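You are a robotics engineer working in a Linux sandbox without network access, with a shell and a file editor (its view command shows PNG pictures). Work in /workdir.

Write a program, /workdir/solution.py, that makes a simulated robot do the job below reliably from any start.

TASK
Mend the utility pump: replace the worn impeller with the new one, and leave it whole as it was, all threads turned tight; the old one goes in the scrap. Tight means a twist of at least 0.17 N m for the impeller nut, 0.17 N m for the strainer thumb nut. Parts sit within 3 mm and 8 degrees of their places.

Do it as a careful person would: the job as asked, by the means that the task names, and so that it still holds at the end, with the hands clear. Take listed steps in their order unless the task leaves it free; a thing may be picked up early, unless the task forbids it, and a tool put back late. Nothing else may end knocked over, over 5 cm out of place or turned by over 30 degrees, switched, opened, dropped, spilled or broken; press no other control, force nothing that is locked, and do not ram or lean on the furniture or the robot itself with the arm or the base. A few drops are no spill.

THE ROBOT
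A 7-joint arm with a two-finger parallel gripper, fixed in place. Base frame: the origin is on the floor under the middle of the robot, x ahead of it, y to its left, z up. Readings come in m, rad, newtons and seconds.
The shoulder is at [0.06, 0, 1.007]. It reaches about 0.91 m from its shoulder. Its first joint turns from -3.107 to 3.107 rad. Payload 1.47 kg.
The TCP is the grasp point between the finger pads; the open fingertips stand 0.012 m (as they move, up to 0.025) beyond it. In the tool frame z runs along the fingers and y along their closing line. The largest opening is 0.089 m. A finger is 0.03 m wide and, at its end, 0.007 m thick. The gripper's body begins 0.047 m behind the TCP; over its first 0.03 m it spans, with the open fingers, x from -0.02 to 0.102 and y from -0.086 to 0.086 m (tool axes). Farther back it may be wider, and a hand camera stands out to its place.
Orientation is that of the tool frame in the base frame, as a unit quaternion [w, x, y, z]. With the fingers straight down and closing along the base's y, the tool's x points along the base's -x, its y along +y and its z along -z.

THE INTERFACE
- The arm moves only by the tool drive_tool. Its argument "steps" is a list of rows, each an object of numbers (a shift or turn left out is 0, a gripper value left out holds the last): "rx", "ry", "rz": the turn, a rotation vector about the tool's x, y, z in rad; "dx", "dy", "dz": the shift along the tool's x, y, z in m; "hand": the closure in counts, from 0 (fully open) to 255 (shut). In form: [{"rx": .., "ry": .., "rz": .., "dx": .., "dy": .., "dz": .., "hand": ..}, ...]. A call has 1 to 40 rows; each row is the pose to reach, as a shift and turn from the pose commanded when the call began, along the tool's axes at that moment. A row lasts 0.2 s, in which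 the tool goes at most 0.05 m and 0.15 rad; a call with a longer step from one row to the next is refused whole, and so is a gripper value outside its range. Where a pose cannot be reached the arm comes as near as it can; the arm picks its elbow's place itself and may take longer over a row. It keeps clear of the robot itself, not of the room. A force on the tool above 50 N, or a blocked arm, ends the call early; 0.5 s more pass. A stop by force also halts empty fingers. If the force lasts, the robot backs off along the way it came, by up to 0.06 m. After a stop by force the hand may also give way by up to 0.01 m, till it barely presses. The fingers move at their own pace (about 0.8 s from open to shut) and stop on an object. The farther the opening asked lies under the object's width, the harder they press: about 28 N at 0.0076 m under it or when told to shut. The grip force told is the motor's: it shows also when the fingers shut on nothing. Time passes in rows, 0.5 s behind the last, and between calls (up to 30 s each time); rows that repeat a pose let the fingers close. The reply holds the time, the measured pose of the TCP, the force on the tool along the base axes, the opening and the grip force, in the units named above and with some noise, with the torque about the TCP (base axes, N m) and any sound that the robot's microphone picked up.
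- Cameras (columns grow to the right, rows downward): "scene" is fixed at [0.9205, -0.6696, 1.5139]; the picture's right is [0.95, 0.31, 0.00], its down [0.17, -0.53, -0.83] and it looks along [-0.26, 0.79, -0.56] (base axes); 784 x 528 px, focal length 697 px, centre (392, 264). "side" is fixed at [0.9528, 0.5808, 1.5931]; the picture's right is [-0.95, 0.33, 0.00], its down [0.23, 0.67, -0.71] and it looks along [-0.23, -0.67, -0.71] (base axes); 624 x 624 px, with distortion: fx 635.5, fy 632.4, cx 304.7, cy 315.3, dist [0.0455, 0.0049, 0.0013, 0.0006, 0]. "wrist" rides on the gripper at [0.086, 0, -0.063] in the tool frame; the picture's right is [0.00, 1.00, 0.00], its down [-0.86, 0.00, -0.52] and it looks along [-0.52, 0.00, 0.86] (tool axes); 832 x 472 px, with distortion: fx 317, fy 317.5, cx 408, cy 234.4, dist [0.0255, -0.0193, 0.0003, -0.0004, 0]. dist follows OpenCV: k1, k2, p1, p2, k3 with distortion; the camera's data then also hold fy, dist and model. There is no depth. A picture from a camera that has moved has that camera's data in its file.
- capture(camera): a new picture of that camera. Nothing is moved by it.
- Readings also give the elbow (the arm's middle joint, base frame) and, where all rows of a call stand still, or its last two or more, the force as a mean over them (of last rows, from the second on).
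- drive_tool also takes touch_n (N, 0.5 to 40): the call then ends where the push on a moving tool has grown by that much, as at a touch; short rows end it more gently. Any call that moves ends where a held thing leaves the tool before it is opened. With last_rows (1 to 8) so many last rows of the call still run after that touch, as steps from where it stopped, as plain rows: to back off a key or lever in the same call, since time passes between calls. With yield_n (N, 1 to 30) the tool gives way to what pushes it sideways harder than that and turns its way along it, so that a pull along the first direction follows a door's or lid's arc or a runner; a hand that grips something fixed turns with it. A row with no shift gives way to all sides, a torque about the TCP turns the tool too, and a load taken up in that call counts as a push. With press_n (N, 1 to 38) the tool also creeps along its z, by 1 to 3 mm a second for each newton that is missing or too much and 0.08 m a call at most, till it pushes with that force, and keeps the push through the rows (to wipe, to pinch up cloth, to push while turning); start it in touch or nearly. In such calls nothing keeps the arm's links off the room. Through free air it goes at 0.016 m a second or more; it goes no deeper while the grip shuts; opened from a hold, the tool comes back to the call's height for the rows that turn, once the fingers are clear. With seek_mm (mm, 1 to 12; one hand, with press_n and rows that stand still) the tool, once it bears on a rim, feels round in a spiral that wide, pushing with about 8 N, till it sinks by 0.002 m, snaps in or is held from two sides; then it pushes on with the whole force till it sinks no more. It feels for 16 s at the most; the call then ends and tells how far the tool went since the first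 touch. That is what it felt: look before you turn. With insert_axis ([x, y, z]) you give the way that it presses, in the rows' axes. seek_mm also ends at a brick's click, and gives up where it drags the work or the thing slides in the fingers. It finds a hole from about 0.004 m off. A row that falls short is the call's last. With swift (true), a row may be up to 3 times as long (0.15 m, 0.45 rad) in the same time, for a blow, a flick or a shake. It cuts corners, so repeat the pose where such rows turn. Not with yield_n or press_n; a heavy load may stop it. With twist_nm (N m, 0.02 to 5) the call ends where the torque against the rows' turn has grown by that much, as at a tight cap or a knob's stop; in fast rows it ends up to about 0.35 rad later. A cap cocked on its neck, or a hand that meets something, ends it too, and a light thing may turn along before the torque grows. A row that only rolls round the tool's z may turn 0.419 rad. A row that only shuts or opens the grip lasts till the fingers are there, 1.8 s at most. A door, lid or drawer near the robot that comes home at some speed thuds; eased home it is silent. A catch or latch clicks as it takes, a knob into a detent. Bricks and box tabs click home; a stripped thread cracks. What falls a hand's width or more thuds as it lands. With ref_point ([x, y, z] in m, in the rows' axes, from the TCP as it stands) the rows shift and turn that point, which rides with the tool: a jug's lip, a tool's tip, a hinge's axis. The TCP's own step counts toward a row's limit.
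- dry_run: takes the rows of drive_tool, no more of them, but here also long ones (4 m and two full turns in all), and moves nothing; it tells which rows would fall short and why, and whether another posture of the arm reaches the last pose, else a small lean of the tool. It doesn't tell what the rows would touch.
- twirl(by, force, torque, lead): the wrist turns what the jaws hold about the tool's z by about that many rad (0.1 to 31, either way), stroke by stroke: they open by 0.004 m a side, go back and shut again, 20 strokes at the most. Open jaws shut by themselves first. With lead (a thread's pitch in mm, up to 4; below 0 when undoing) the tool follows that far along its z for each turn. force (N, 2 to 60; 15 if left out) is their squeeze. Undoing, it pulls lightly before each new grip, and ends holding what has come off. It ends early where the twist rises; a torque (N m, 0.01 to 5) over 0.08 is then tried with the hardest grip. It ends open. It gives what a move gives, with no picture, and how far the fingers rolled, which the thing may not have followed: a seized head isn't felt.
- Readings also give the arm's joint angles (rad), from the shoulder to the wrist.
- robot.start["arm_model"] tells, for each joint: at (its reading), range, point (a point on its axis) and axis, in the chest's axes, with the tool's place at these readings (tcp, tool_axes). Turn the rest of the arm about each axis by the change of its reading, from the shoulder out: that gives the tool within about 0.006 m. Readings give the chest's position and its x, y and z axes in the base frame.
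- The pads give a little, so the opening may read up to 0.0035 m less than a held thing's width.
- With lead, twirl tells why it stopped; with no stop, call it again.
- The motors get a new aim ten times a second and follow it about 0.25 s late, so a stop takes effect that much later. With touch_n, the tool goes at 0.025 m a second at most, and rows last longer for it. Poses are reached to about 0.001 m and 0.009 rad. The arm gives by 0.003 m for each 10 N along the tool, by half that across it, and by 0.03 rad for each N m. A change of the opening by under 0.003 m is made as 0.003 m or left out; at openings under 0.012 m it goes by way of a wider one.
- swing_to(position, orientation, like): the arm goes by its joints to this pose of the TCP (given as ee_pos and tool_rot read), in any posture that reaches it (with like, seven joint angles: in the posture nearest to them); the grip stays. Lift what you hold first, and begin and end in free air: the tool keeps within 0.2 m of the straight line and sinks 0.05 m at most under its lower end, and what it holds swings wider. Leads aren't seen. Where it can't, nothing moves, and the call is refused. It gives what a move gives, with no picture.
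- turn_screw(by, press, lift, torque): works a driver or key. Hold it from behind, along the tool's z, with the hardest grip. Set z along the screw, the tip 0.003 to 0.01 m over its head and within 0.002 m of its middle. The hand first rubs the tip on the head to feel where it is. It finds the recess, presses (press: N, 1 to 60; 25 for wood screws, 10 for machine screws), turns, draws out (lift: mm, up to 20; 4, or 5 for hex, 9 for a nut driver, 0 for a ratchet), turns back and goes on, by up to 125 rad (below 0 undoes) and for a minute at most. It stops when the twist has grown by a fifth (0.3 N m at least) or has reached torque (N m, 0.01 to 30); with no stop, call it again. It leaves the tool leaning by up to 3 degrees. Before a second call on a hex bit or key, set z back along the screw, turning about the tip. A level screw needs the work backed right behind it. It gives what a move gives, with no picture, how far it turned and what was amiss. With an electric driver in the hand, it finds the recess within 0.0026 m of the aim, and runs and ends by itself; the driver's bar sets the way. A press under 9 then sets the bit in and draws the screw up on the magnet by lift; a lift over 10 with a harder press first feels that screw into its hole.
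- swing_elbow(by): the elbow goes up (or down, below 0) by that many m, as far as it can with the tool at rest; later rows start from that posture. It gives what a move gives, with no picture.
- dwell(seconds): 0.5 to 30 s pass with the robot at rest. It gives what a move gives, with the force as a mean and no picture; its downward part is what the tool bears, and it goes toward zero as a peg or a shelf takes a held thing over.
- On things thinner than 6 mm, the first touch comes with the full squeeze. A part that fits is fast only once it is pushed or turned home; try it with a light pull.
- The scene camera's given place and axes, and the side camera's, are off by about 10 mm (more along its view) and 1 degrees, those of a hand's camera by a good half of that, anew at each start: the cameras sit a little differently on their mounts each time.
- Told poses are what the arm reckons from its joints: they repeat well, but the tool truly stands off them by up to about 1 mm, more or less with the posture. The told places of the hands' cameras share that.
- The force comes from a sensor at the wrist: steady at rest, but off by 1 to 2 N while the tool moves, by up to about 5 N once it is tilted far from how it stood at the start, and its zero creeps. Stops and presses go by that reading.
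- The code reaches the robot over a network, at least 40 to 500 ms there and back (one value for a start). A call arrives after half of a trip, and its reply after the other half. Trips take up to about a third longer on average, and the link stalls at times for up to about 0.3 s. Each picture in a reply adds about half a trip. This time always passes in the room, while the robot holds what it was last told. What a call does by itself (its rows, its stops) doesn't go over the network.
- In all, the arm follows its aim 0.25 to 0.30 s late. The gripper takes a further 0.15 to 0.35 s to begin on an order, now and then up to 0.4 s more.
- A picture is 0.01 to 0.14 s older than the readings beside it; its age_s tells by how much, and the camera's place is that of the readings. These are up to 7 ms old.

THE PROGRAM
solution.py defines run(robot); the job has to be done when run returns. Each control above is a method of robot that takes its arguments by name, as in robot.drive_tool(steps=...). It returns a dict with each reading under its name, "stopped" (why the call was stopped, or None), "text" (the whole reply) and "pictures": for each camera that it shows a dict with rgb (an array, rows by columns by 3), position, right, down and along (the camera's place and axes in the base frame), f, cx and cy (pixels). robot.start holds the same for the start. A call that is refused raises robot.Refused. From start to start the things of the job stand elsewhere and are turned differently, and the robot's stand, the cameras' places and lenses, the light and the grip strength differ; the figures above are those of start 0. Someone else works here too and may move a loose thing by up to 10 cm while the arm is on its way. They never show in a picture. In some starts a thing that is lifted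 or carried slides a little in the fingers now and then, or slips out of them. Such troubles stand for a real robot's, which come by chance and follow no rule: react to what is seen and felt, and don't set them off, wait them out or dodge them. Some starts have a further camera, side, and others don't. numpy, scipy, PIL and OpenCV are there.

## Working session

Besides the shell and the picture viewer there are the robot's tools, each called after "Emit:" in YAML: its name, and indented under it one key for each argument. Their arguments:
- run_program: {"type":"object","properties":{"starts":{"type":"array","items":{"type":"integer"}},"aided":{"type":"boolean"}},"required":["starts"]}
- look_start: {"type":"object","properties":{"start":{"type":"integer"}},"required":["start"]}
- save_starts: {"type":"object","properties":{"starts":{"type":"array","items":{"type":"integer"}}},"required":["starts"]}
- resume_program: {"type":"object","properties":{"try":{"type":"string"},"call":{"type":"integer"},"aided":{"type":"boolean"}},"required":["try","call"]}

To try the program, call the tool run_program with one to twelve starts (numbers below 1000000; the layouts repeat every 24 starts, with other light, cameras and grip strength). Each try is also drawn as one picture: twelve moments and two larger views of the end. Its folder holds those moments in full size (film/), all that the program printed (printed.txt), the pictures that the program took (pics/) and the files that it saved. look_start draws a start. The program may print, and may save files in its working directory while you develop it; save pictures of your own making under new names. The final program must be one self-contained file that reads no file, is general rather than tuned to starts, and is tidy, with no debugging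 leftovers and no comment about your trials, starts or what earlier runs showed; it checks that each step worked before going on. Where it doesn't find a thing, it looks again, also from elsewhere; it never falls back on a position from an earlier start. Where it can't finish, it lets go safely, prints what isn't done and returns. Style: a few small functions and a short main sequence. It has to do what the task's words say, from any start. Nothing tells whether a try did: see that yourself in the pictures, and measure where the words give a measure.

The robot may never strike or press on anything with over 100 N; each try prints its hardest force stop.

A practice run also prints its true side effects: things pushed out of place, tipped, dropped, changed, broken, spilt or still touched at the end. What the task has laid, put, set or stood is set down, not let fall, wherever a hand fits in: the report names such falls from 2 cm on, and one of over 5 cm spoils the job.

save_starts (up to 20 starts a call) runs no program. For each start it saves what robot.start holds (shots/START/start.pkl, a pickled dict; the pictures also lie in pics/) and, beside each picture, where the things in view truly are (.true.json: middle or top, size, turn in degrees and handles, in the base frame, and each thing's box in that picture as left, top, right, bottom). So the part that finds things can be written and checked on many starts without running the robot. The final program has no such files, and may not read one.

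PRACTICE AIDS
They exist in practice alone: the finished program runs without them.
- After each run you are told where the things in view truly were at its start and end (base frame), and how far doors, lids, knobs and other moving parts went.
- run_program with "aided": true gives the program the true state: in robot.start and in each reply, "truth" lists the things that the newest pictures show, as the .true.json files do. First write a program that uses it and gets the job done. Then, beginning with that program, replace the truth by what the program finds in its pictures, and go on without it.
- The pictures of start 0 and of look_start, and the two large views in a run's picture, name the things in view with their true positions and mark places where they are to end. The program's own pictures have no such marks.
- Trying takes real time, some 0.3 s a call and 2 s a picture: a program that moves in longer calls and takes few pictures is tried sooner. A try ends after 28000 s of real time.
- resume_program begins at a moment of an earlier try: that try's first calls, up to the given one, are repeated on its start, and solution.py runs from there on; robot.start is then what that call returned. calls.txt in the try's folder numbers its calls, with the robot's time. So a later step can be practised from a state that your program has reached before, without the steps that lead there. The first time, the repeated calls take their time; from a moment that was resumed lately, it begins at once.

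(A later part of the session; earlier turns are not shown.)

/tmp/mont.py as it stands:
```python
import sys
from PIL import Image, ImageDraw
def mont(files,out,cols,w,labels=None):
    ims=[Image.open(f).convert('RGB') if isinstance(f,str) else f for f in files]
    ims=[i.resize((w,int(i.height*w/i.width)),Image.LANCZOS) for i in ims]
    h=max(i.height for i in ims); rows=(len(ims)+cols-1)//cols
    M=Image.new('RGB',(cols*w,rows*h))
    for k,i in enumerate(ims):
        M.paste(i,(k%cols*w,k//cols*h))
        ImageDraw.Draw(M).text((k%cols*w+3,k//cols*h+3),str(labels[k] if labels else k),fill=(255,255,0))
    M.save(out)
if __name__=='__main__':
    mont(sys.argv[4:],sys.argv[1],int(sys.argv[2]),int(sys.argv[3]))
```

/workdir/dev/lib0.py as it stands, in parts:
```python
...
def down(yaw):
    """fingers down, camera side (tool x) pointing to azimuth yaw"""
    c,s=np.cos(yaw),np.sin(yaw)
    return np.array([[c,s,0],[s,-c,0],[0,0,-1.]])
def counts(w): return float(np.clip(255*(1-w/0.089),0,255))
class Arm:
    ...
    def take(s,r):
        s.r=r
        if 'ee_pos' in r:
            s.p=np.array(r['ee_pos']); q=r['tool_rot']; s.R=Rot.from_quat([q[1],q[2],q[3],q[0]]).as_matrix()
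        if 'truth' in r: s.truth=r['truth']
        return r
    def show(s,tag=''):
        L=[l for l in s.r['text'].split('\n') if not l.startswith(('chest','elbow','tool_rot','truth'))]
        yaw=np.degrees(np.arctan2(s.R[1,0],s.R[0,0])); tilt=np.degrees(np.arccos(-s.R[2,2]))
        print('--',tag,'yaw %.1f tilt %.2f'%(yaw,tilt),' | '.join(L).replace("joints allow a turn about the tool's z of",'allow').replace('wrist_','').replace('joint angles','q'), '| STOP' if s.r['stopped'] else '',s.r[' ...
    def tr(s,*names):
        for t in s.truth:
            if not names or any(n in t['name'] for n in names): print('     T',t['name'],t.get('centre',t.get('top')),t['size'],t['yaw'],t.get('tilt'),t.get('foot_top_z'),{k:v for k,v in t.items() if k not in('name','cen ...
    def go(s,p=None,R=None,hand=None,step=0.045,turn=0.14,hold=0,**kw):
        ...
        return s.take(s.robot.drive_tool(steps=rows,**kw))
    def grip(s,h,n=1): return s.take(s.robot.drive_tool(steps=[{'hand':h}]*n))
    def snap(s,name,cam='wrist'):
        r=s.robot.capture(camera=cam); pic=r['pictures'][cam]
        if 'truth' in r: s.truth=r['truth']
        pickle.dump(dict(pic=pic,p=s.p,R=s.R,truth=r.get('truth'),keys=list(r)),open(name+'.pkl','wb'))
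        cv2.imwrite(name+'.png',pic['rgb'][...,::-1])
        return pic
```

```bash
cd /workdir/dev; python3 - <<'E'
s=open('lib0.py').read()
s=s.replace("    def grip(s,h",'''    def home(s,p,yaw):
        az=np.arctan2(p[1],p[0]-0.06); q=Rot.from_matrix(down(yaw)).as_quat()
        return s.take(s.robot.swing_to(position=[float(x) for x in p],orientation=[float(x) for x in (q[3],*q[:3])],like=[float(az),0.1,0,1.5,0,1.4,float(az-yaw)]))
    def grip(s,h''')
s=s.replace("'| STOP' if s.r['stopped'] else '',s.r['stopped'] or '')","'| STOP' if s.r['stopped'] else '')")
s=s.replace("' | '.join(L)","' | '.join(L).replace('; the commanded pose now lies on the row\\'s line, as far along as the tool got','')")
open('lib0.py','w').write(s)
E
cat > e2.py <<'E'
def run(robot):
    A=Arm(robot)
    c=np.array([0.52,-0.12,0]); u=np.array([0,-1.,0]); v=np.array([1.,0,0]); z=np.array([0,0,1.])
    yaw=0
    A.home(c+1.12*z,yaw); A.show(); A.snap('h0')
    A.go(c+1.12*z+0.2*u,down(yaw)); A.snap('h1')
    A.go(c+1.12*z-0.2*u,down(yaw)); A.snap('h2')
    n=c-0.056*u
    A.go(n+1.0*z,down(yaw),hand=counts(0.036)); A.go(n+0.95*z,down(yaw));A.show(); A.snap('b0')
    A.go(n+0.932*z,down(yaw),touch_n=4);A.show(); A.snap('b1')
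    for k in range(4):
        A.take(robot.twirl(by=-12,lead=-1.0,force=25)); A.show('twirl'); A.snap('b2_%d'%k); A.tr('nut')
        if A.r['grip_force']>3: break
    A.go(A.p+0.03*z); A.show(); A.snap('b3'); A.tr('nut')
E
cat lib0.py e2.py > ../solution.py
```

```text
(no output)
```

Emit:
run_program:
  starts: [23]
  aided: true

```text
start 23: the program ran to its end; ended at 212 s after 21 calls; force stops 0; side effects: su nut0 is still touched; picture: runs/005_start23/film.png
truly, at the start (base frame, m): new impeller middle [0.331, -0.217, 0.753], turned 21.0 degrees; suction plate middle [0.52, -0.12, 0.881], turned -90.0 degrees; strainer foot middle [0.52, -0.12, 0.897], turned -90.0 degrees; strainer thumb nut middle [0.52, -0.064, 0.912], turned -90.0 degrees; strainer thumb nut middle [0.52, -0.176, 0.912], turned -90.0 degrees; scrap top [0.54, -0.39, 0.744], turned -90.0 degrees
truly, at the end (base frame, m): new impeller middle [0.331, -0.217, 0.753], turned 21.0 degrees; suction plate middle [0.52, -0.12, 0.881], turned -90.0 degrees; strainer foot middle [0.52, -0.12, 0.897], turned -90.0 degrees; strainer thumb nut middle [0.52, -0.064, 0.953], turned 53.0 degrees; strainer thumb nut middle [0.52, -0.176, 0.912], turned -90.0 degrees; scrap top [0.54, -0.39, 0.744], turned -90.0 degrees; scrap tray middle [0.54, -0.39, 0.752], turned -90.0 degrees
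, 0.023, -0.096, 2.121, 0.005, 1.002, -0.143] | allow: [3.142, -2.793] 
-- twirl yaw -32.4 tilt 0.67 t: 78.2 | ee_pos: [0.52, -0.0635, 0.9347] | force: [-0.4, -0.3, -0.2] | mean force: [-0.42, -0.35, -0.28] | torque: [0.04, -0.05, -0.01] | grip_width: 0.0343 | grip_force: 0.0 | q: [-0.052, 0.024, -0.082, 2.107, -0.003, 1.021, 0.431] | fingers rolled: -12.008 | strokes: 6 
     T strainer thumb nut [0.52, -0.064, 0.914] [0.022, 0.022, 0.014] -123.0 0 [0.907, 0.921] 
     T strainer thumb nut [0.52, -0.176, 0.912] [0.022, 0.022, 0.014] -90.0 0 [0.905, 0.919] 
-- twirl yaw 115.6 tilt 0.70 t: 130.3 | ee_pos: [0.5197, -0.0627, 0.9362] | force: [-0.1, 0.0, -0.1] | mean force: [-0.23, -0.07, -0.14] | torque: [0.0, -0.02, -0.01] | grip_width: 0.0343 | grip_force: 0.1 | q: [-0.089, 0.019, -0.042, 2.11, -0.01, 1.019, -2.145] | fingers rolled: -12.008 | strokes: 5 
     T strainer thumb nut [0.52, -0.064, 0.916] [0.022, 0.022, 0.014] -154.0 0 [0.909, 0.923] 
     T strainer thumb nut [0.52, -0.176, 0.912] [0.022, 0.022, 0.014] -90.0 0 [0.905, 0.919] 
-- twirl yaw 83.7 tilt 0.92 t: 190.9 | ee_pos: [0.5196, -0.0635, 0.9378] | force: [-0.1, -0.1, -0.2] | mean force: [-0.17, 0.0, -0.11] | torque: [0.01, -0.01, 0.0] | grip_width: 0.0343 | grip_force: 0.0 | q: [-0.084, 0.009, -0.047, 2.119, -0.017, 1.009, -1.581] | fingers rolled: -12.008 | strokes: 5 
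     T strainer thumb nut [0.52, -0.064, 0.918] [0.022, 0.022, 0.014] 174.0 0 [0.911, 0.925] 
     T strainer thumb nut [0.52, -0.176, 0.912] [0.022, 0.022, 0.014] -90.0 0 [0.905, 0.919] 
-- twirl yaw 143.4 tilt 0.62 t: 209.6 | ee_pos: [0.52, -0.0633, 0.9431] | force: [-0.2, -0.1, -0.6] | torque: [0.01, -0.04, 0.0] | grip_width: 0.0221 | grip_force: 28.1 | q: [-0.084, 0.002, -0.049, 2.112, -0.009, 1.019, -2.634] | fingers rolled: -4.189 | strokes: 2 | stopped: it has come off its thread and is still held | STOP
     T strainer thumb nut [0.52, -0.064, 0.923] [0.022, 0.022, 0.014] 53.0 1 [0.916, 0.93] 
     T strainer thumb nut [0.52, -0.176, 0.912] [0.022, 0.022, 0.014] -90.0 0 [0.905, 0.919] 
--  yaw 143.4 tilt 0.57 t: 211.1 | ee_pos: [0.52, -0.0633, 0.9732] | force: [-0.5, -0.5, -1.0] | torque: [0.07, -0.08, -0.01] | grip_width: 0.0221 | grip_force: 27.8 | q: [-0.084, -0.026, -0.049, 2.054, -0.01, 1.107, -2.632] | allow: [5.585, -0.349] 
     T strainer thumb nut [0.521, -0.064, 0.954] [0.022, 0.022, 0.014] 53.0 1 [0.946, 0.961] 
     T strainer thumb nut [0.52, -0.176, 0.912] [0.022, 0.022, 0.014] -90.0 0 [0.905, 0.919]
```

```bash
cd /workdir; R=$(ls -d runs/* | tail -1); cat $R/printed.txt;  python3 /tmp/mont.py /tmp/a.png 2 700 $R/h0.png $R/h1.png $R/h2.png $R/b1.png $R/b2_0.png $R/b3.png
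```

```text
--  yaw -0.1 tilt 0.26 t: 3.4 | ee_pos: [0.5202, -0.1208, 1.1198] | force: [-0.4, -0.1, -0.4] | torque: [0.01, -0.04, 0.0] | grip_width: 0.0888 | grip_force: 0.0 | q: [-0.108, 0.01, -0.15, 1.59, 0.005, 1.543, -0.258] 
--  yaw 0.0 tilt 0.16 t: 12.1 | ee_pos: [0.5194, -0.0637, 0.95] | force: [-0.4, -0.3, -0.1] | torque: [0.05, -0.05, -0.01] | grip_width: 0.0355 | grip_force: 0.2 | q: [-0.044, 0.002, -0.096, 2.091, 0.003, 1.052, -0.141] | allow: [3.142, -2.793] 
--  yaw 0.0 tilt 0.16 t: 14.0 | ee_pos: [0.5202, -0.0638, 0.932] | force: [-0.3, 0.0, 0.0] | torque: [0.0, -0.04, -0.01] | grip_width: 0.0355 | grip_force: 0.1 | q: [-0.044, 0.023, -0.096, 2.121, 0.005, 1.002, -0.143] | allow: [3.142, -2.793] 
-- twirl yaw -32.4 tilt 0.67 t: 78.2 | ee_pos: [0.52, -0.0635, 0.9347] | force: [-0.4, -0.3, -0.2] | mean force: [-0.42, -0.35, -0.28] | torque: [0.04, -0.05, -0.01] | grip_width: 0.0343 | grip_force: 0.0 | q: [-0.052, 0.024, -0.082, 2.107, -0.003, 1.021, 0.431] | fingers rolled: -12.008 | strokes: 6 
     T strainer thumb nut [0.52, -0.064, 0.914] [0.022, 0.022, 0.014] -123.0 0 [0.907, 0.921] 
     T strainer thumb nut [0.52, -0.176, 0.912] [0.022, 0.022, 0.014] -90.0 0 [0.905, 0.919] 
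-- twirl yaw 115.6 tilt 0.70 t: 130.3 | ee_pos: [0.5197, -0.0627, 0.9362] | force: [-0.1, 0.0, -0.1] | mean force: [-0.23, -0.07, -0.14] | torque: [0.0, -0.02, -0.01] | grip_width: 0.0343 | grip_force: 0.1 | q: [-0.089, 0.019, -0.042, 2.11, -0.01, 1.019, -2.145] | fingers rolled: -12.008 | strokes: 5 
     T strainer thumb nut [0.52, -0.064, 0.916] [0.022, 0.022, 0.014] -154.0 0 [0.909, 0.923] 
     T strainer thumb nut [0.52, -0.176, 0.912] [0.022, 0.022, 0.014] -90.0 0 [0.905, 0.919] 
-- twirl yaw 83.7 tilt 0.92 t: 190.9 | ee_pos: [0.5196, -0.0635, 0.9378] | force: [-0.1, -0.1, -0.2] | mean force: [-0.17, 0.0, -0.11] | torque: [0.01, -0.01, 0.0] | grip_width: 0.0343 | grip_force: 0.0 | q: [-0.084, 0.009, -0.047, 2.119, -0.017, 1.009, -1.581] | fingers rolled: -12.008 | strokes: 5 
     T strainer thumb nut [0.52, -0.064, 0.918] [0.022, 0.022, 0.014] 174.0 0 [0.911, 0.925] 
     T strainer thumb nut [0.52, -0.176, 0.912] [0.022, 0.022, 0.014] -90.0 0 [0.905, 0.919] 
-- twirl yaw 143.4 tilt 0.62 t: 209.6 | ee_pos: [0.52, -0.0633, 0.9431] | force: [-0.2, -0.1, -0.6] | torque: [0.01, -0.04, 0.0] | grip_width: 0.0221 | grip_force: 28.1 | q: [-0.084, 0.002, -0.049, 2.112, -0.009, 1.019, -2.634] | fingers rolled: -4.189 | strokes: 2 | stopped: it has come off its thread and is still held | STOP
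     T strainer thumb nut [0.52, -0.064, 0.923] [0.022, 0.022, 0.014] 53.0 1 [0.916, 0.93] 
     T strainer thumb nut [0.52, -0.176, 0.912] [0.022, 0.022, 0.014] -90.0 0 [0.905, 0.919] 
--  yaw 143.4 tilt 0.57 t: 211.1 | ee_pos: [0.52, -0.0633, 0.9732] | force: [-0.5, -0.5, -1.0] | torque: [0.07, -0.08, -0.01] | grip_width: 0.0221 | grip_force: 27.8 | q: [-0.084, -0.026, -0.049, 2.054, -0.01, 1.107, -2.632] | allow: [5.585, -0.349] 
     T strainer thumb nut [0.521, -0.064, 0.954] [0.022, 0.022, 0.014] 53.0 1 [0.946, 0.961] 
     T strainer thumb nut [0.52, -0.176, 0.912] [0.022, 0.022, 0.014] -90.0 0 [0.905, 0.919] 
```

View /tmp/a.png

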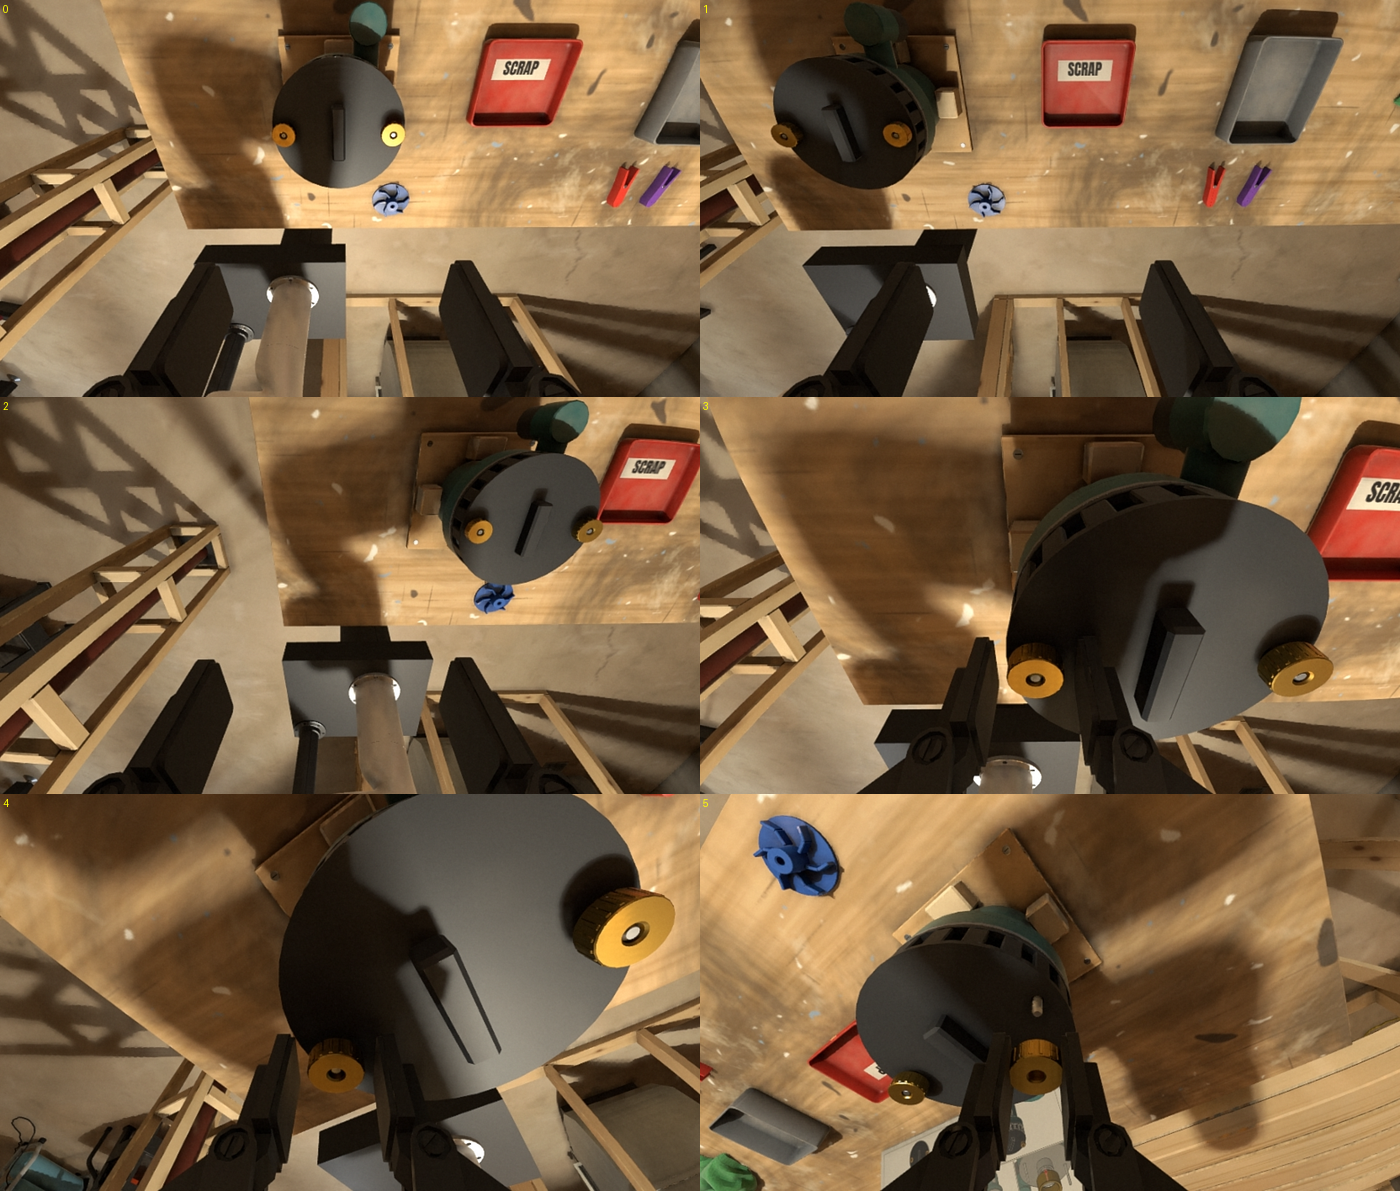

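```bash
cd /workdir/dev; cat > geo.py <<'E'
import numpy as np, cv2, pickle
def K(pic): return np.array([[pic['f'],0,pic['cx']],[0,pic.get('fy',pic['f']),pic['cy']],[0,0,1.]])
def D(pic): return np.array(pic.get('dist',np.zeros(5)),float)
def RC(pic): return np.array([pic['right'],pic['down'],pic['along']],float)
def proj(pic,P):
    P=np.asarray(P,float); Q=(P.reshape(-1,3)-pic['position'])@RC(pic).T
    x=Q[:,0]/Q[:,2]; y=Q[:,1]/Q[:,2]; k1,k2,p1,p2,k3=D(pic); r=x*x+y*y
    g=1+k1*r+k2*r*r+k3*r**3
    X=x*g+2*p1*x*y+p2*(r+2*x*x); Y=y*g+p1*(r+2*y*y)+2*p2*x*y
    o=np.stack([pic['f']*X+pic['cx'],pic.get('fy',pic['f'])*Y+pic['cy']],1)
    o[(Q[:,2]<=0)|(r>3)]=-1e4
    return o.reshape(P.shape[:-1]+(2,))
def ortho(pic,c,z,half,res,yaw=0):
    n=int(2*half/res); a=(np.arange(n)-n/2+.5)*res
    U,V=np.meshgrid(a,-a); u=np.array([np.cos(yaw),np.sin(yaw),0]); v=np.array([-np.sin(yaw),np.cos(yaw),0])
    P=np.array([c[0],c[1],z])+U[...,None]*u+V[...,None]*v
    m=proj(pic,P).astype(np.float32)
    return cv2.remap(pic['rgb'],m[...,0],m[...,1],cv2.INTER_CUBIC)
def load(f): return pickle.load(open(f,'rb'))
E
python3 - <<'E'
from geo import *
ims=[]
for s,c,yaw,cam in ((3,(0.559,0.389),-45,'scene'),(16,(0.17,0.52),0,'side')):
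    d=load(f'../shots/{s}/start.pkl')
    o=ortho(d['pictures'][cam],c,0.74,0.6,0.0015,np.radians(yaw))
    for k in range(0,800,67): 
        x=int(400+round((k-400)/66.67)*66.67); cv2.line(o,(x,0),(x,800),(0,255,255),1); cv2.line(o,(0,x),(800,x),(0,255,255),1)
    ims.append(o)
cv2.imwrite('/tmp/a.png',np.hstack(ims)[...,::-1])
E
cat > e3.py <<'E'
def run(robot):
    A=Arm(robot)
    c=np.array([0.52,-0.12,0]); u=np.array([0,-1.,0]); v=np.array([1.,0,0]); z=np.array([0,0,1.])
    def put(q,zz,w):
        A.go(q+1.0*z,down(0)); A.go(q+(zz+0.008)*z,down(0)); A.go(q+(zz-0.005)*z,down(0),touch_n=3); A.show('put'); A.grip(counts(w)); A.go(q+1.0*z,down(0)); 
    A.go(A.p+0.03*z,down(0))
    put(c-0.14*u-0.16*v,0.766,0.04)
    n=c+0.056*u
    A.go(n+1.0*z,down(0),hand=counts(0.036)); A.go(n+0.95*z,down(0))
    A.go(n+0.932*z,down(0),touch_n=4)
    for k in range(4):
        A.take(robot.twirl(by=-31,lead=-1.0,force=25)); A.show('twirl')
        if A.r['grip_force']>3: break
    A.go(A.p+0.04*z); A.go(A.p+0.01*z,down(0));
    put(c-0.2*u-0.16*v,0.766,0.04)
    A.go(c+1.0*z,down(0)); A.snap('c0'); A.go(c+0.95*z,down(0),hand=counts(0.03)); A.go(c+0.932*z,down(0),touch_n=4); A.grip(255); A.show('handle'); A.snap('c1')
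    A.go(c+0.945*z,down(0),step=0.004); A.show(); A.go(c+1.02*z,down(0),hold=3); A.show('lifted'); A.snap('c2'); A.tr()
    put(c-0.2*u-0.05*v,0.74+0.058,0.04)
    A.go(c+1.0*z,down(0),hand=0); A.snap('c3'); A.go(c+0.93*z,down(0)); A.snap('c4'); A.tr()
    A.go(c+0.93*z-0.06*v,down(0)); A.snap('c5')
E
cat lib0.py e3.py > ../solution.py
```

```text
(no output)
```

View /tmp/a.png

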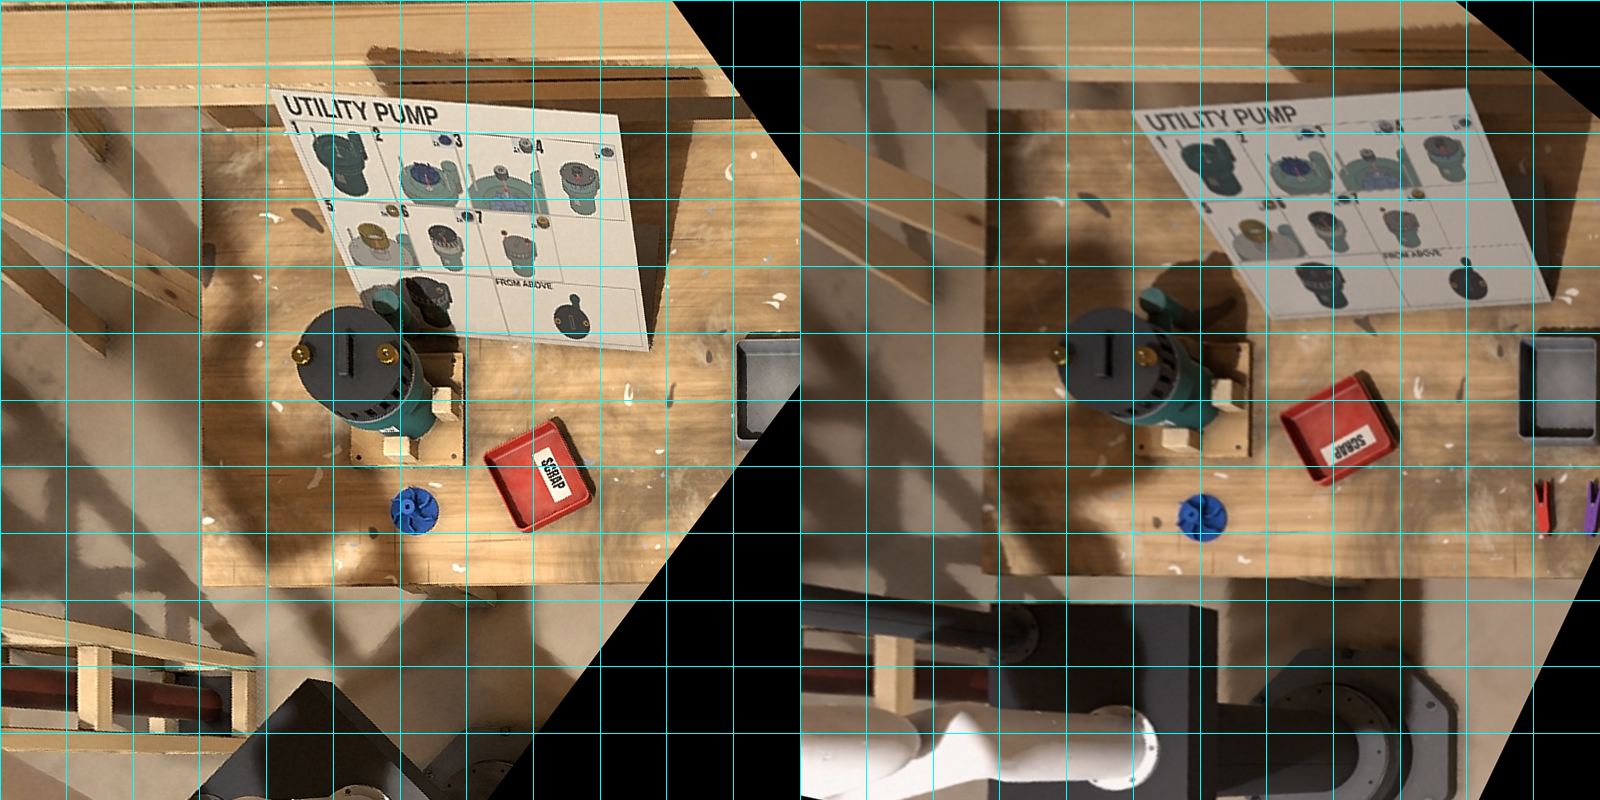

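Emit:
resume_program:
  try: "005_start23"
  call: 21
  aided: true

```text
start 23: the program ran to its end; ended at 464 s after 39 calls; force stops 0; side effects: none; picture: runs/006_start23/film.png
truly, at the start (base frame, m): new impeller middle [0.331, -0.217, 0.753], turned 21.0 degrees; suction plate middle [0.52, -0.12, 0.881], turned -90.0 degrees; strainer foot middle [0.52, -0.12, 0.897], turned -90.0 degrees; strainer thumb nut middle [0.52, -0.064, 0.912], turned -90.0 degrees; strainer thumb nut middle [0.52, -0.176, 0.912], turned -90.0 degrees; scrap top [0.54, -0.39, 0.744], turned -90.0 degrees
truly, at the end (base frame, m): new impeller middle [0.331, -0.217, 0.753], turned 21.0 degrees; suction plate middle [0.52, -0.12, 0.881], turned -90.0 degrees; inlet filter sleeve middle [0.52, -0.12, 0.886], turned -90.0 degrees; strainer foot middle [0.47, 0.079, 0.763], turned -90.0 degrees; impeller nut middle [0.52, -0.12, 0.887], turned -90.0 degrees; strainer thumb nut middle [0.361, 0.02, 0.747], turned -90.0 degrees; strainer thumb nut middle [0.362, 0.08, 0.747], turned -90.0 degrees; worn impeller middle [0.52, -0.12, 0.867], turned -90.0 degrees; scrap top [0.54, -0.39, 0.744], turned -90.0 degrees; scrap tray middle [0.54, -0.39, 0.752], turned -90.0 degrees
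_width: 0.0139 | grip_force: 27.7 | q: [-0.178, 0.054, -0.08, 2.084, 0.009, 1.0, -0.264] | allow: [3.316, -2.793] 
--  yaw -0.0 tilt 0.36 t: 448.1 | ee_pos: [0.5199, -0.12, 0.946] | force: [-0.3, -0.2, -1.7] | torque: [0.04, -0.02, 0.0] | grip_width: 0.0139 | grip_force: 27.5 | q: [-0.176, 0.045, -0.079, 2.051, 0.0, 1.052, -0.255] | allow: [3.316, -2.793] 
-- lifted yaw 0.1 tilt 0.16 t: 449.9 | ee_pos: [0.5195, -0.1197, 1.0196] | force: [-0.1, -0.2, -1.4] | mean force: [-0.36, -0.17, -1.1] | torque: [0.03, -0.01, 0.01] | grip_width: 0.0139 | grip_force: 28.1 | q: [-0.175, -0.012, -0.08, 1.902, 0.002, 1.248, -0.257] | allow: [3.316, -2.793] 
     T new impeller [0.331, -0.217, 0.753] [0.067, 0.07, 0.026] 21.0 0 [0.74, 0.766] 
     T suction plate [0.52, -0.12, 0.881] [0.14, 0.14, 0.022] -90.0 0 [0.87, 0.892] 
     T strainer foot [0.519, -0.12, 0.985] [0.14, 0.14, 0.047] -90.0 0 [0.961, 1.009] 
     T strainer thumb nut [0.361, 0.02, 0.747] [0.022, 0.022, 0.014] -90.0 0 [0.74, 0.754] 
     T strainer thumb nut [0.362, 0.08, 0.747] [0.022, 0.022, 0.014] -90.0 0 [0.74, 0.754] 
     T scrap [0.54, -0.39, 0.744] [0.12, 0.11] -90.0 None None 
     T scrap tray [0.54, -0.39, 0.752] [0.13, 0.12, 0.025] -90.0 0 [0.74, 0.765] 
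-- put yaw -0.5 tilt 0.16 t: 455.4 | ee_pos: [0.47, 0.0796, 0.7975] | force: [-0.2, 0.1, 0.4] | torque: [0.07, 0.06, -0.03] | grip_width: 0.0139 | grip_force: 28.0 | q: [0.028, 0.134, 0.161, 2.438, -0.038, 0.569, 0.227] | allow: [2.793, -3.316] | stopped in row 1: the force on the tool changed by as much as was asked | STOP
     T new impeller [0.331, -0.217, 0.753] [0.067, 0.07, 0.026] 21.0 0 [0.74, 0.766] 
     T suction plate [0.52, -0.12, 0.881] [0.14, 0.14, 0.022] -90.0 0 [0.87, 0.892] 
     T inlet filter sleeve [0.52, -0.12, 0.886] [0.057, 0.057, 0.024] -90.0 0 [0.874, 0.898] 
     T strainer foot [0.47, 0.079, 0.763] [0.14, 0.14, 0.047] -90.0 0 [0.74, 0.787] 
     T impeller nut [0.52, -0.12, 0.887] [0.02, 0.02, 0.014] -90.0 0 [0.88, 0.894] 
     T strainer thumb nut [0.361, 0.02, 0.747] [0.022, 0.022, 0.014] -90.0 0 [0.74, 0.754] 
     T strainer thumb nut [0.362, 0.08, 0.747] [0.022, 0.022, 0.014] -90.0 0 [0.74, 0.754] 
     T worn impeller [0.52, -0.12, 0.867] [0.067, 0.07, 0.026] -90.0 0 [0.854, 0.88] 
     T scrap [0.54, -0.39, 0.744] [0.12, 0.11] -90.0 None None 
     T scrap tray [0.54, -0.39, 0.752] [0.13, 0.12, 0.025] -90.0 0 [0.74, 0.765] 
     T pump leaflet [0.816, -0.407, 0.873] [0.42, 0.193, 0.265] -93.0 0 [0.74, 1.005]
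```

```bash
cd /workdir; R=$(ls -d runs/* | tail -1); echo $R; cut -c1-250 $R/printed.txt;  python3 /tmp/mont.py /tmp/a.png 2 832 $R/c1.png $R/c2.png $R/c3.png $R/c4.png
```

```text
runs/006_start23
-- put yaw 0.2 tilt 0.36 t: 221.2 | ee_pos: [0.3607, 0.0195, 0.7671] | force: [-0.4, 0.0, -0.6] | torque: [-0.01, -0.05, 0.0] | grip_width: 0.0221 | grip_force: 28.0 | q: [-0.044, -0.089, 0.117, 2.852, 0.014, 0.377, 0.056] | allow: [3.142, -3.142] | 
-- twirl yaw 130.2 tilt 0.26 t: 303.1 | ee_pos: [0.5198, -0.1754, 0.934] | force: [-0.1, -0.4, -0.2] | mean force: [-0.03, -0.39, -0.23] | torque: [0.06, -0.01, 0.0] | grip_width: 0.0343 | grip_force: 0.0 | q: [-0.307, 0.105, -0.059, 2.016, 0.007, 1.
-- twirl yaw 130.7 tilt 0.81 t: 377.0 | ee_pos: [0.5201, -0.1757, 0.9359] | force: [0.1, -0.3, -0.2] | mean force: [0.08, -0.35, -0.23] | torque: [0.05, 0.02, 0.0] | grip_width: 0.0343 | grip_force: 0.0 | q: [-0.309, 0.112, -0.061, 1.997, 0.019, 1.04
-- twirl yaw 130.2 tilt 1.13 t: 421.9 | ee_pos: [0.5204, -0.1764, 0.9425] | force: [-0.5, 0.0, -0.9] | torque: [0.02, -0.06, 0.0] | grip_width: 0.0221 | grip_force: 28.1 | q: [-0.318, 0.113, -0.054, 1.974, 0.017, 1.072, -2.651] | fingers rolled: -9.4
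-- put yaw -0.0 tilt 0.16 t: 433.6 | ee_pos: [0.3609, 0.0804, 0.7658] | force: [0.0, -0.5, -0.3] | torque: [0.08, 0.01, 0.01] | grip_width: 0.0221 | grip_force: 28.0 | q: [-0.024, -0.056, 0.297, 2.817, 0.049, 0.375, 0.225] | allow: [2.793, -3.316] | 
-- handle yaw 0.1 tilt 0.36 t: 446.0 | ee_pos: [0.5203, -0.1207, 0.9316] | force: [-0.4, -0.2, -0.2] | mean force: [-0.42, -0.34, -0.02] | torque: [0.06, -0.12, 0.03] | grip_width: 0.0139 | grip_force: 27.7 | q: [-0.178, 0.054, -0.08, 2.084, 0.009, 1
--  yaw -0.0 tilt 0.36 t: 448.1 | ee_pos: [0.5199, -0.12, 0.946] | force: [-0.3, -0.2, -1.7] | torque: [0.04, -0.02, 0.0] | grip_width: 0.0139 | grip_force: 27.5 | q: [-0.176, 0.045, -0.079, 2.051, 0.0, 1.052, -0.255] | allow: [3.316, -2.793] 
-- lifted yaw 0.1 tilt 0.16 t: 449.9 | ee_pos: [0.5195, -0.1197, 1.0196] | force: [-0.1, -0.2, -1.4] | mean force: [-0.36, -0.17, -1.1] | torque: [0.03, -0.01, 0.01] | grip_width: 0.0139 | grip_force: 28.1 | q: [-0.175, -0.012, -0.08, 1.902, 0.002, 1
     T new impeller [0.331, -0.217, 0.753] [0.067, 0.07, 0.026] 21.0 0 [0.74, 0.766] 
     T suction plate [0.52, -0.12, 0.881] [0.14, 0.14, 0.022] -90.0 0 [0.87, 0.892] 
     T strainer foot [0.519, -0.12, 0.985] [0.14, 0.14, 0.047] -90.0 0 [0.961, 1.009] 
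     T strainer thumb nut [0.361, 0.02, 0.747] [0.022, 0.022, 0.014] -90.0 0 [0.74, 0.754] 
     T strainer thumb nut [0.362, 0.08, 0.747] [0.022, 0.022, 0.014] -90.0 0 [0.74, 0.754] 
     T scrap [0.54, -0.39, 0.744] [0.12, 0.11] -90.0 None None 
     T scrap tray [0.54, -0.39, 0.752] [0.13, 0.12, 0.025] -90.0 0 [0.74, 0.765] 
-- put yaw -0.5 tilt 0.16 t: 455.4 | ee_pos: [0.47, 0.0796, 0.7975] | force: [-0.2, 0.1, 0.4] | torque: [0.07, 0.06, -0.03] | grip_width: 0.0139 | grip_force: 28.0 | q: [0.028, 0.134, 0.161, 2.438, -0.038, 0.569, 0.227] | allow: [2.793, -3.316] | sto
     T new impeller [0.331, -0.217, 0.753] [0.067, 0.07, 0.026] 21.0 0 [0.74, 0.766] 
     T suction plate [0.52, -0.12, 0.881] [0.14, 0.14, 0.022] -90.0 0 [0.87, 0.892] 
     T inlet filter sleeve [0.52, -0.12, 0.886] [0.057, 0.057, 0.024] -90.0 0 [0.874, 0.898] 
     T strainer foot [0.47, 0.079, 0.763] [0.14, 0.14, 0.047] -90.0 0 [0.74, 0.787] 
     T impeller nut [0.52, -0.12, 0.887] [0.02, 0.02, 0.014] -90.0 0 [0.88, 0.894] 
     T strainer thumb nut [0.361, 0.02, 0.747] [0.022, 0.022, 0.014] -90.0 0 [0.74, 0.754] 
     T strainer thumb nut [0.362, 0.08, 0.747] [0.022, 0.022, 0.014] -90.0 0 [0.74, 0.754] 
     T worn impeller [0.52, -0.12, 0.867] [0.067, 0.07, 0.026] -90.0 0 [0.854, 0.88] 
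     T scrap [0.54, -0.39, 0.744] [0.12, 0.11] -90.0 None None 
     T scrap tray [0.54, -0.39, 0.752] [0.13, 0.12, 0.025] -90.0 0 [0.74, 0.765] 
     T pump leaflet [0.816, -0.407, 0.873] [0.42, 0.193, 0.265] -93.0 0 [0.74, 1.005] 
```

View /tmp/a.png

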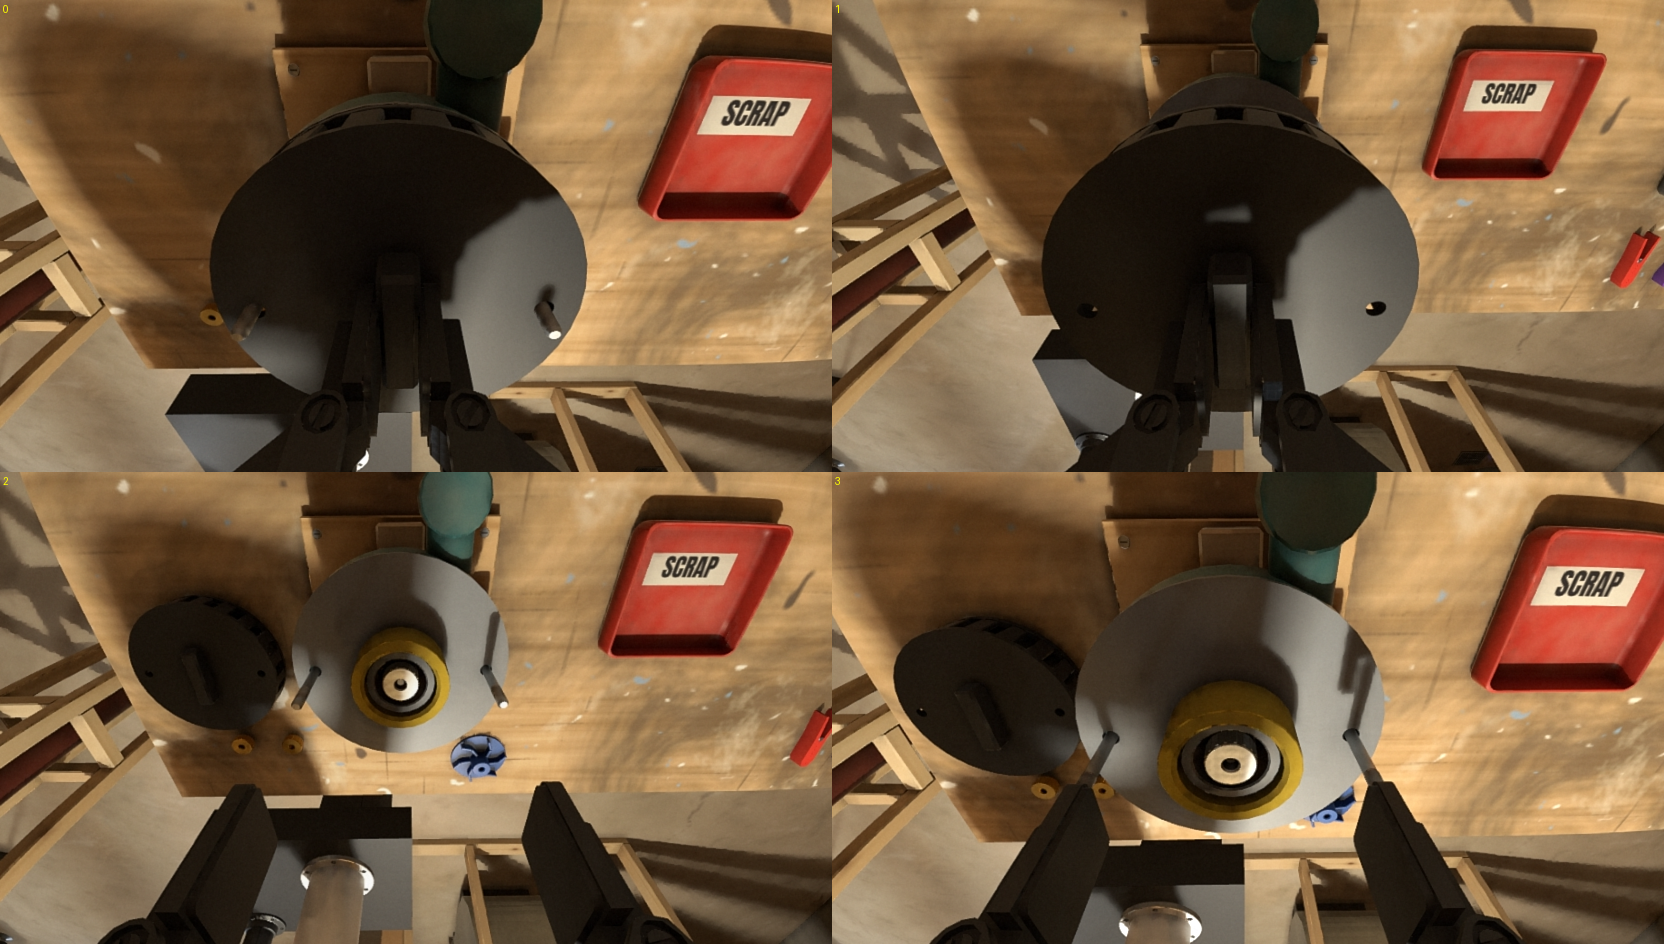

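```bash
cd /workdir/dev; grep twirl ../runs/006_start23/printed.txt | cut -c260-; tail -2 ../runs/006_start23/calls.txt; python3 - <<'E'
s=open('lib0.py').read()
s=s.replace("startswith(('chest','elbow','tool_rot','truth'))","startswith(('chest','elbow','tool_rot','truth','joint','mean force'))")
open('lib0.py','w').write(s)
E
cat > e4.py <<'E'
def run(robot):
    A=Arm(robot)
    c=np.array([0.52,-0.12,0]); u=np.array([0,-1.,0]); v=np.array([1.,0,0]); z=np.array([0,0,1.])
    def put(q,zz,w):
        A.go(q+0.99*z,down(0)); A.go(q+(zz+0.008)*z,down(0)); A.go(q+(zz-0.005)*z,down(0),touch_n=3); A.show('put'); A.grip(counts(w)); A.go(q+0.99*z,down(0)); 
    A.go(c+0.95*z,down(0),hand=counts(0.072)); A.go(c+0.90*z,down(0),touch_n=4); A.show()
    for w in (0.060,0.056,0.052,0.048):
        A.grip(counts(w)); A.show(w)
        if A.r['grip_force']>3: break
    A.snap('d0')
    A.go(c+0.91*z,down(0),step=0.003); A.show(); A.go(c+0.97*z,down(0),hold=3); A.show(); A.snap('d1'); A.tr('sleeve','plate')
    put(c+0.2*u-0.16*v,0.766,0.075)
    A.go(c+0.99*z,down(0)); A.go(c+0.94*z,down(0),hand=counts(0.06)); A.snap('d2'); A.tr('sleeve','plate')
    A.go(c+0.90*z,down(0),touch_n=4); A.grip(255); A.show('boss')
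    A.go(c+0.91*z,down(0),step=0.003); A.show(); A.go(c+0.97*z,down(0),hold=3); A.show(); A.snap('d3'); A.tr('sleeve','plate')
    put(c-0.2*u+0.11*v,0.77,0.06)
    A.go(c+0.99*z,down(0)); A.go(c+0.93*z,down(0),hand=counts(0.034)); A.snap('d4'); A.tr('impeller','plate')
    A.go(c+0.906*z,down(0),touch_n=4)
    A.take(robot.twirl(by=-6,lead=-1.0,force=25)); A.show('twirl'); A.snap('d5'); A.tr('impeller')
E
cat lib0.py e4.py > ../solution.py
```

```text
42] | fingers rolled: -14.853 | strokes: 7 
] | fingers rolled: -15.708 | strokes: 6 
kes: 4 | stopped: it has come off its thread and is still held | STOP
59 463.9 s drive_tool
60 464.2 s capture
```

Emit:
resume_program:
  try: "006_start23"
  call: 60
  aided: true

```text
start 23: the program ran to its end; ended at 558 s after 33 calls; force stops 0; side effects: none; picture: runs/007_start23/film.png
truly, at the start (base frame, m): new impeller middle [0.331, -0.217, 0.753], turned 21.0 degrees; suction plate middle [0.52, -0.12, 0.881], turned -90.0 degrees; strainer foot middle [0.52, -0.12, 0.897], turned -90.0 degrees; strainer thumb nut middle [0.52, -0.064, 0.912], turned -90.0 degrees; strainer thumb nut middle [0.52, -0.176, 0.912], turned -90.0 degrees; scrap top [0.54, -0.39, 0.744], turned -90.0 degrees
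truly, at the end (base frame, m): new impeller middle [0.331, -0.217, 0.753], turned 21.0 degrees; suction plate middle [0.631, 0.08, 0.751], turned -90.0 degrees; inlet filter sleeve middle [0.362, -0.32, 0.752], turned -90.0 degrees; strainer foot middle [0.47, 0.079, 0.763], turned -90.0 degrees; impeller nut middle [0.52, -0.12, 0.888], turned -107.0 degrees; strainer thumb nut middle [0.361, 0.02, 0.747], turned -90.0 degrees; strainer thumb nut middle [0.362, 0.08, 0.747], turned -90.0 degrees; worn impeller middle [0.52, -0.12, 0.867], turned -90.0 degrees; scrap top [0.54, -0.39, 0.744], turned -90.0 degrees; scrap tray middle [0.54, -0.39, 0.752], turned -90.0 degrees; pump leaflet middle [0.816, -0.407, 0.873], turned -93.0 degrees

--  yaw -0.3 tilt 0.11 t: 476.5 | ee_pos: [0.5206, -0.1194, 0.9695] | force: [0.0, -0.4, -0.9] | torque: [0.06, 0.01, 0.01] | grip_width: 0.0569 | grip_force: 15.9 
     T suction plate [0.52, -0.12, 0.881] [0.14, 0.14, 0.022] -90.0 0 [0.87, 0.892] 
     T inlet filter sleeve [0.521, -0.12, 0.955] [0.057, 0.057, 0.024] -90.0 0 [0.943, 0.968] 
-- put yaw -0.3 tilt 0.16 t: 482.2 | ee_pos: [0.3614, -0.3199, 0.7657] | force: [0.1, -0.4, -0.1] | torque: [0.08, 0.03, 0.01] | grip_width: 0.0569 | grip_force: 15.5 | stopped in row 1: the force on the tool changed by as much as was asked | STOP
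     T suction plate [0.52, -0.12, 0.881] [0.14, 0.14, 0.022] -90.0 0 [0.87, 0.892] 
     T inlet filter sleeve [0.362, -0.32, 0.752] [0.057, 0.057, 0.024] -90.0 0 [0.74, 0.764] 
-- boss yaw -0.1 tilt 0.32 t: 493.6 | ee_pos: [0.5198, -0.1203, 0.8999] | force: [-0.1, -0.2, 0.1] | torque: [0.0, -0.11, 0.01] | grip_width: 0.0389 | grip_force: 27.6 
--  yaw 0.0 tilt 0.23 t: 495.2 | ee_pos: [0.5204, -0.1196, 0.9096] | force: [-0.1, -0.1, -2.1] | torque: [0.02, 0.0, 0.0] | grip_width: 0.0389 | grip_force: 27.5 
--  yaw -0.1 tilt 0.41 t: 497.0 | ee_pos: [0.5199, -0.1195, 0.9702] | force: [0.0, -0.2, -1.3] | torque: [0.04, 0.01, 0.01] | grip_width: 0.0389 | grip_force: 28.2 
     T suction plate [0.52, -0.12, 0.951] [0.14, 0.14, 0.022] -90.0 0 [0.94, 0.963] 
     T inlet filter sleeve [0.362, -0.32, 0.752] [0.057, 0.057, 0.024] -90.0 0 [0.74, 0.764] 
-- put yaw 0.2 tilt 0.16 t: 503.7 | ee_pos: [0.6301, 0.0797, 0.7696] | force: [-0.1, -0.4, -1.1] | torque: [0.07, -0.01, 0.0] | grip_width: 0.0389 | grip_force: 28.2 | stopped in row 1: the force on the tool changed by as much as was asked | STOP
     T new impeller [0.331, -0.217, 0.753] [0.067, 0.07, 0.026] 21.0 0 [0.74, 0.766] 
     T suction plate [0.631, 0.08, 0.751] [0.14, 0.14, 0.022] -90.0 0 [0.74, 0.762] 
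     T impeller nut [0.52, -0.12, 0.887] [0.02, 0.02, 0.014] -90.0 0 [0.88, 0.894] 
     T worn impeller [0.52, -0.12, 0.867] [0.067, 0.07, 0.026] -90.0 0 [0.854, 0.88] 
-- twirl yaw -16.4 tilt 0.26 t: 557.7 | ee_pos: [0.52, -0.1197, 0.9064] | force: [0.0, -0.2, -0.2] | torque: [0.03, 0.01, 0.0] | grip_width: 0.0312 | grip_force: 0.0 | fingers rolled: -6.004 | strokes: 5 
     T new impeller [0.331, -0.217, 0.753] [0.067, 0.07, 0.026] 21.0 0 [0.74, 0.766] 
     T impeller nut [0.52, -0.12, 0.888] [0.02, 0.02, 0.014] -107.0 0 [0.881, 0.895] 
     T worn impeller [0.52, -0.12, 0.867] [0.067, 0.07, 0.026] -90.0 0 [0.854, 0.88]
```

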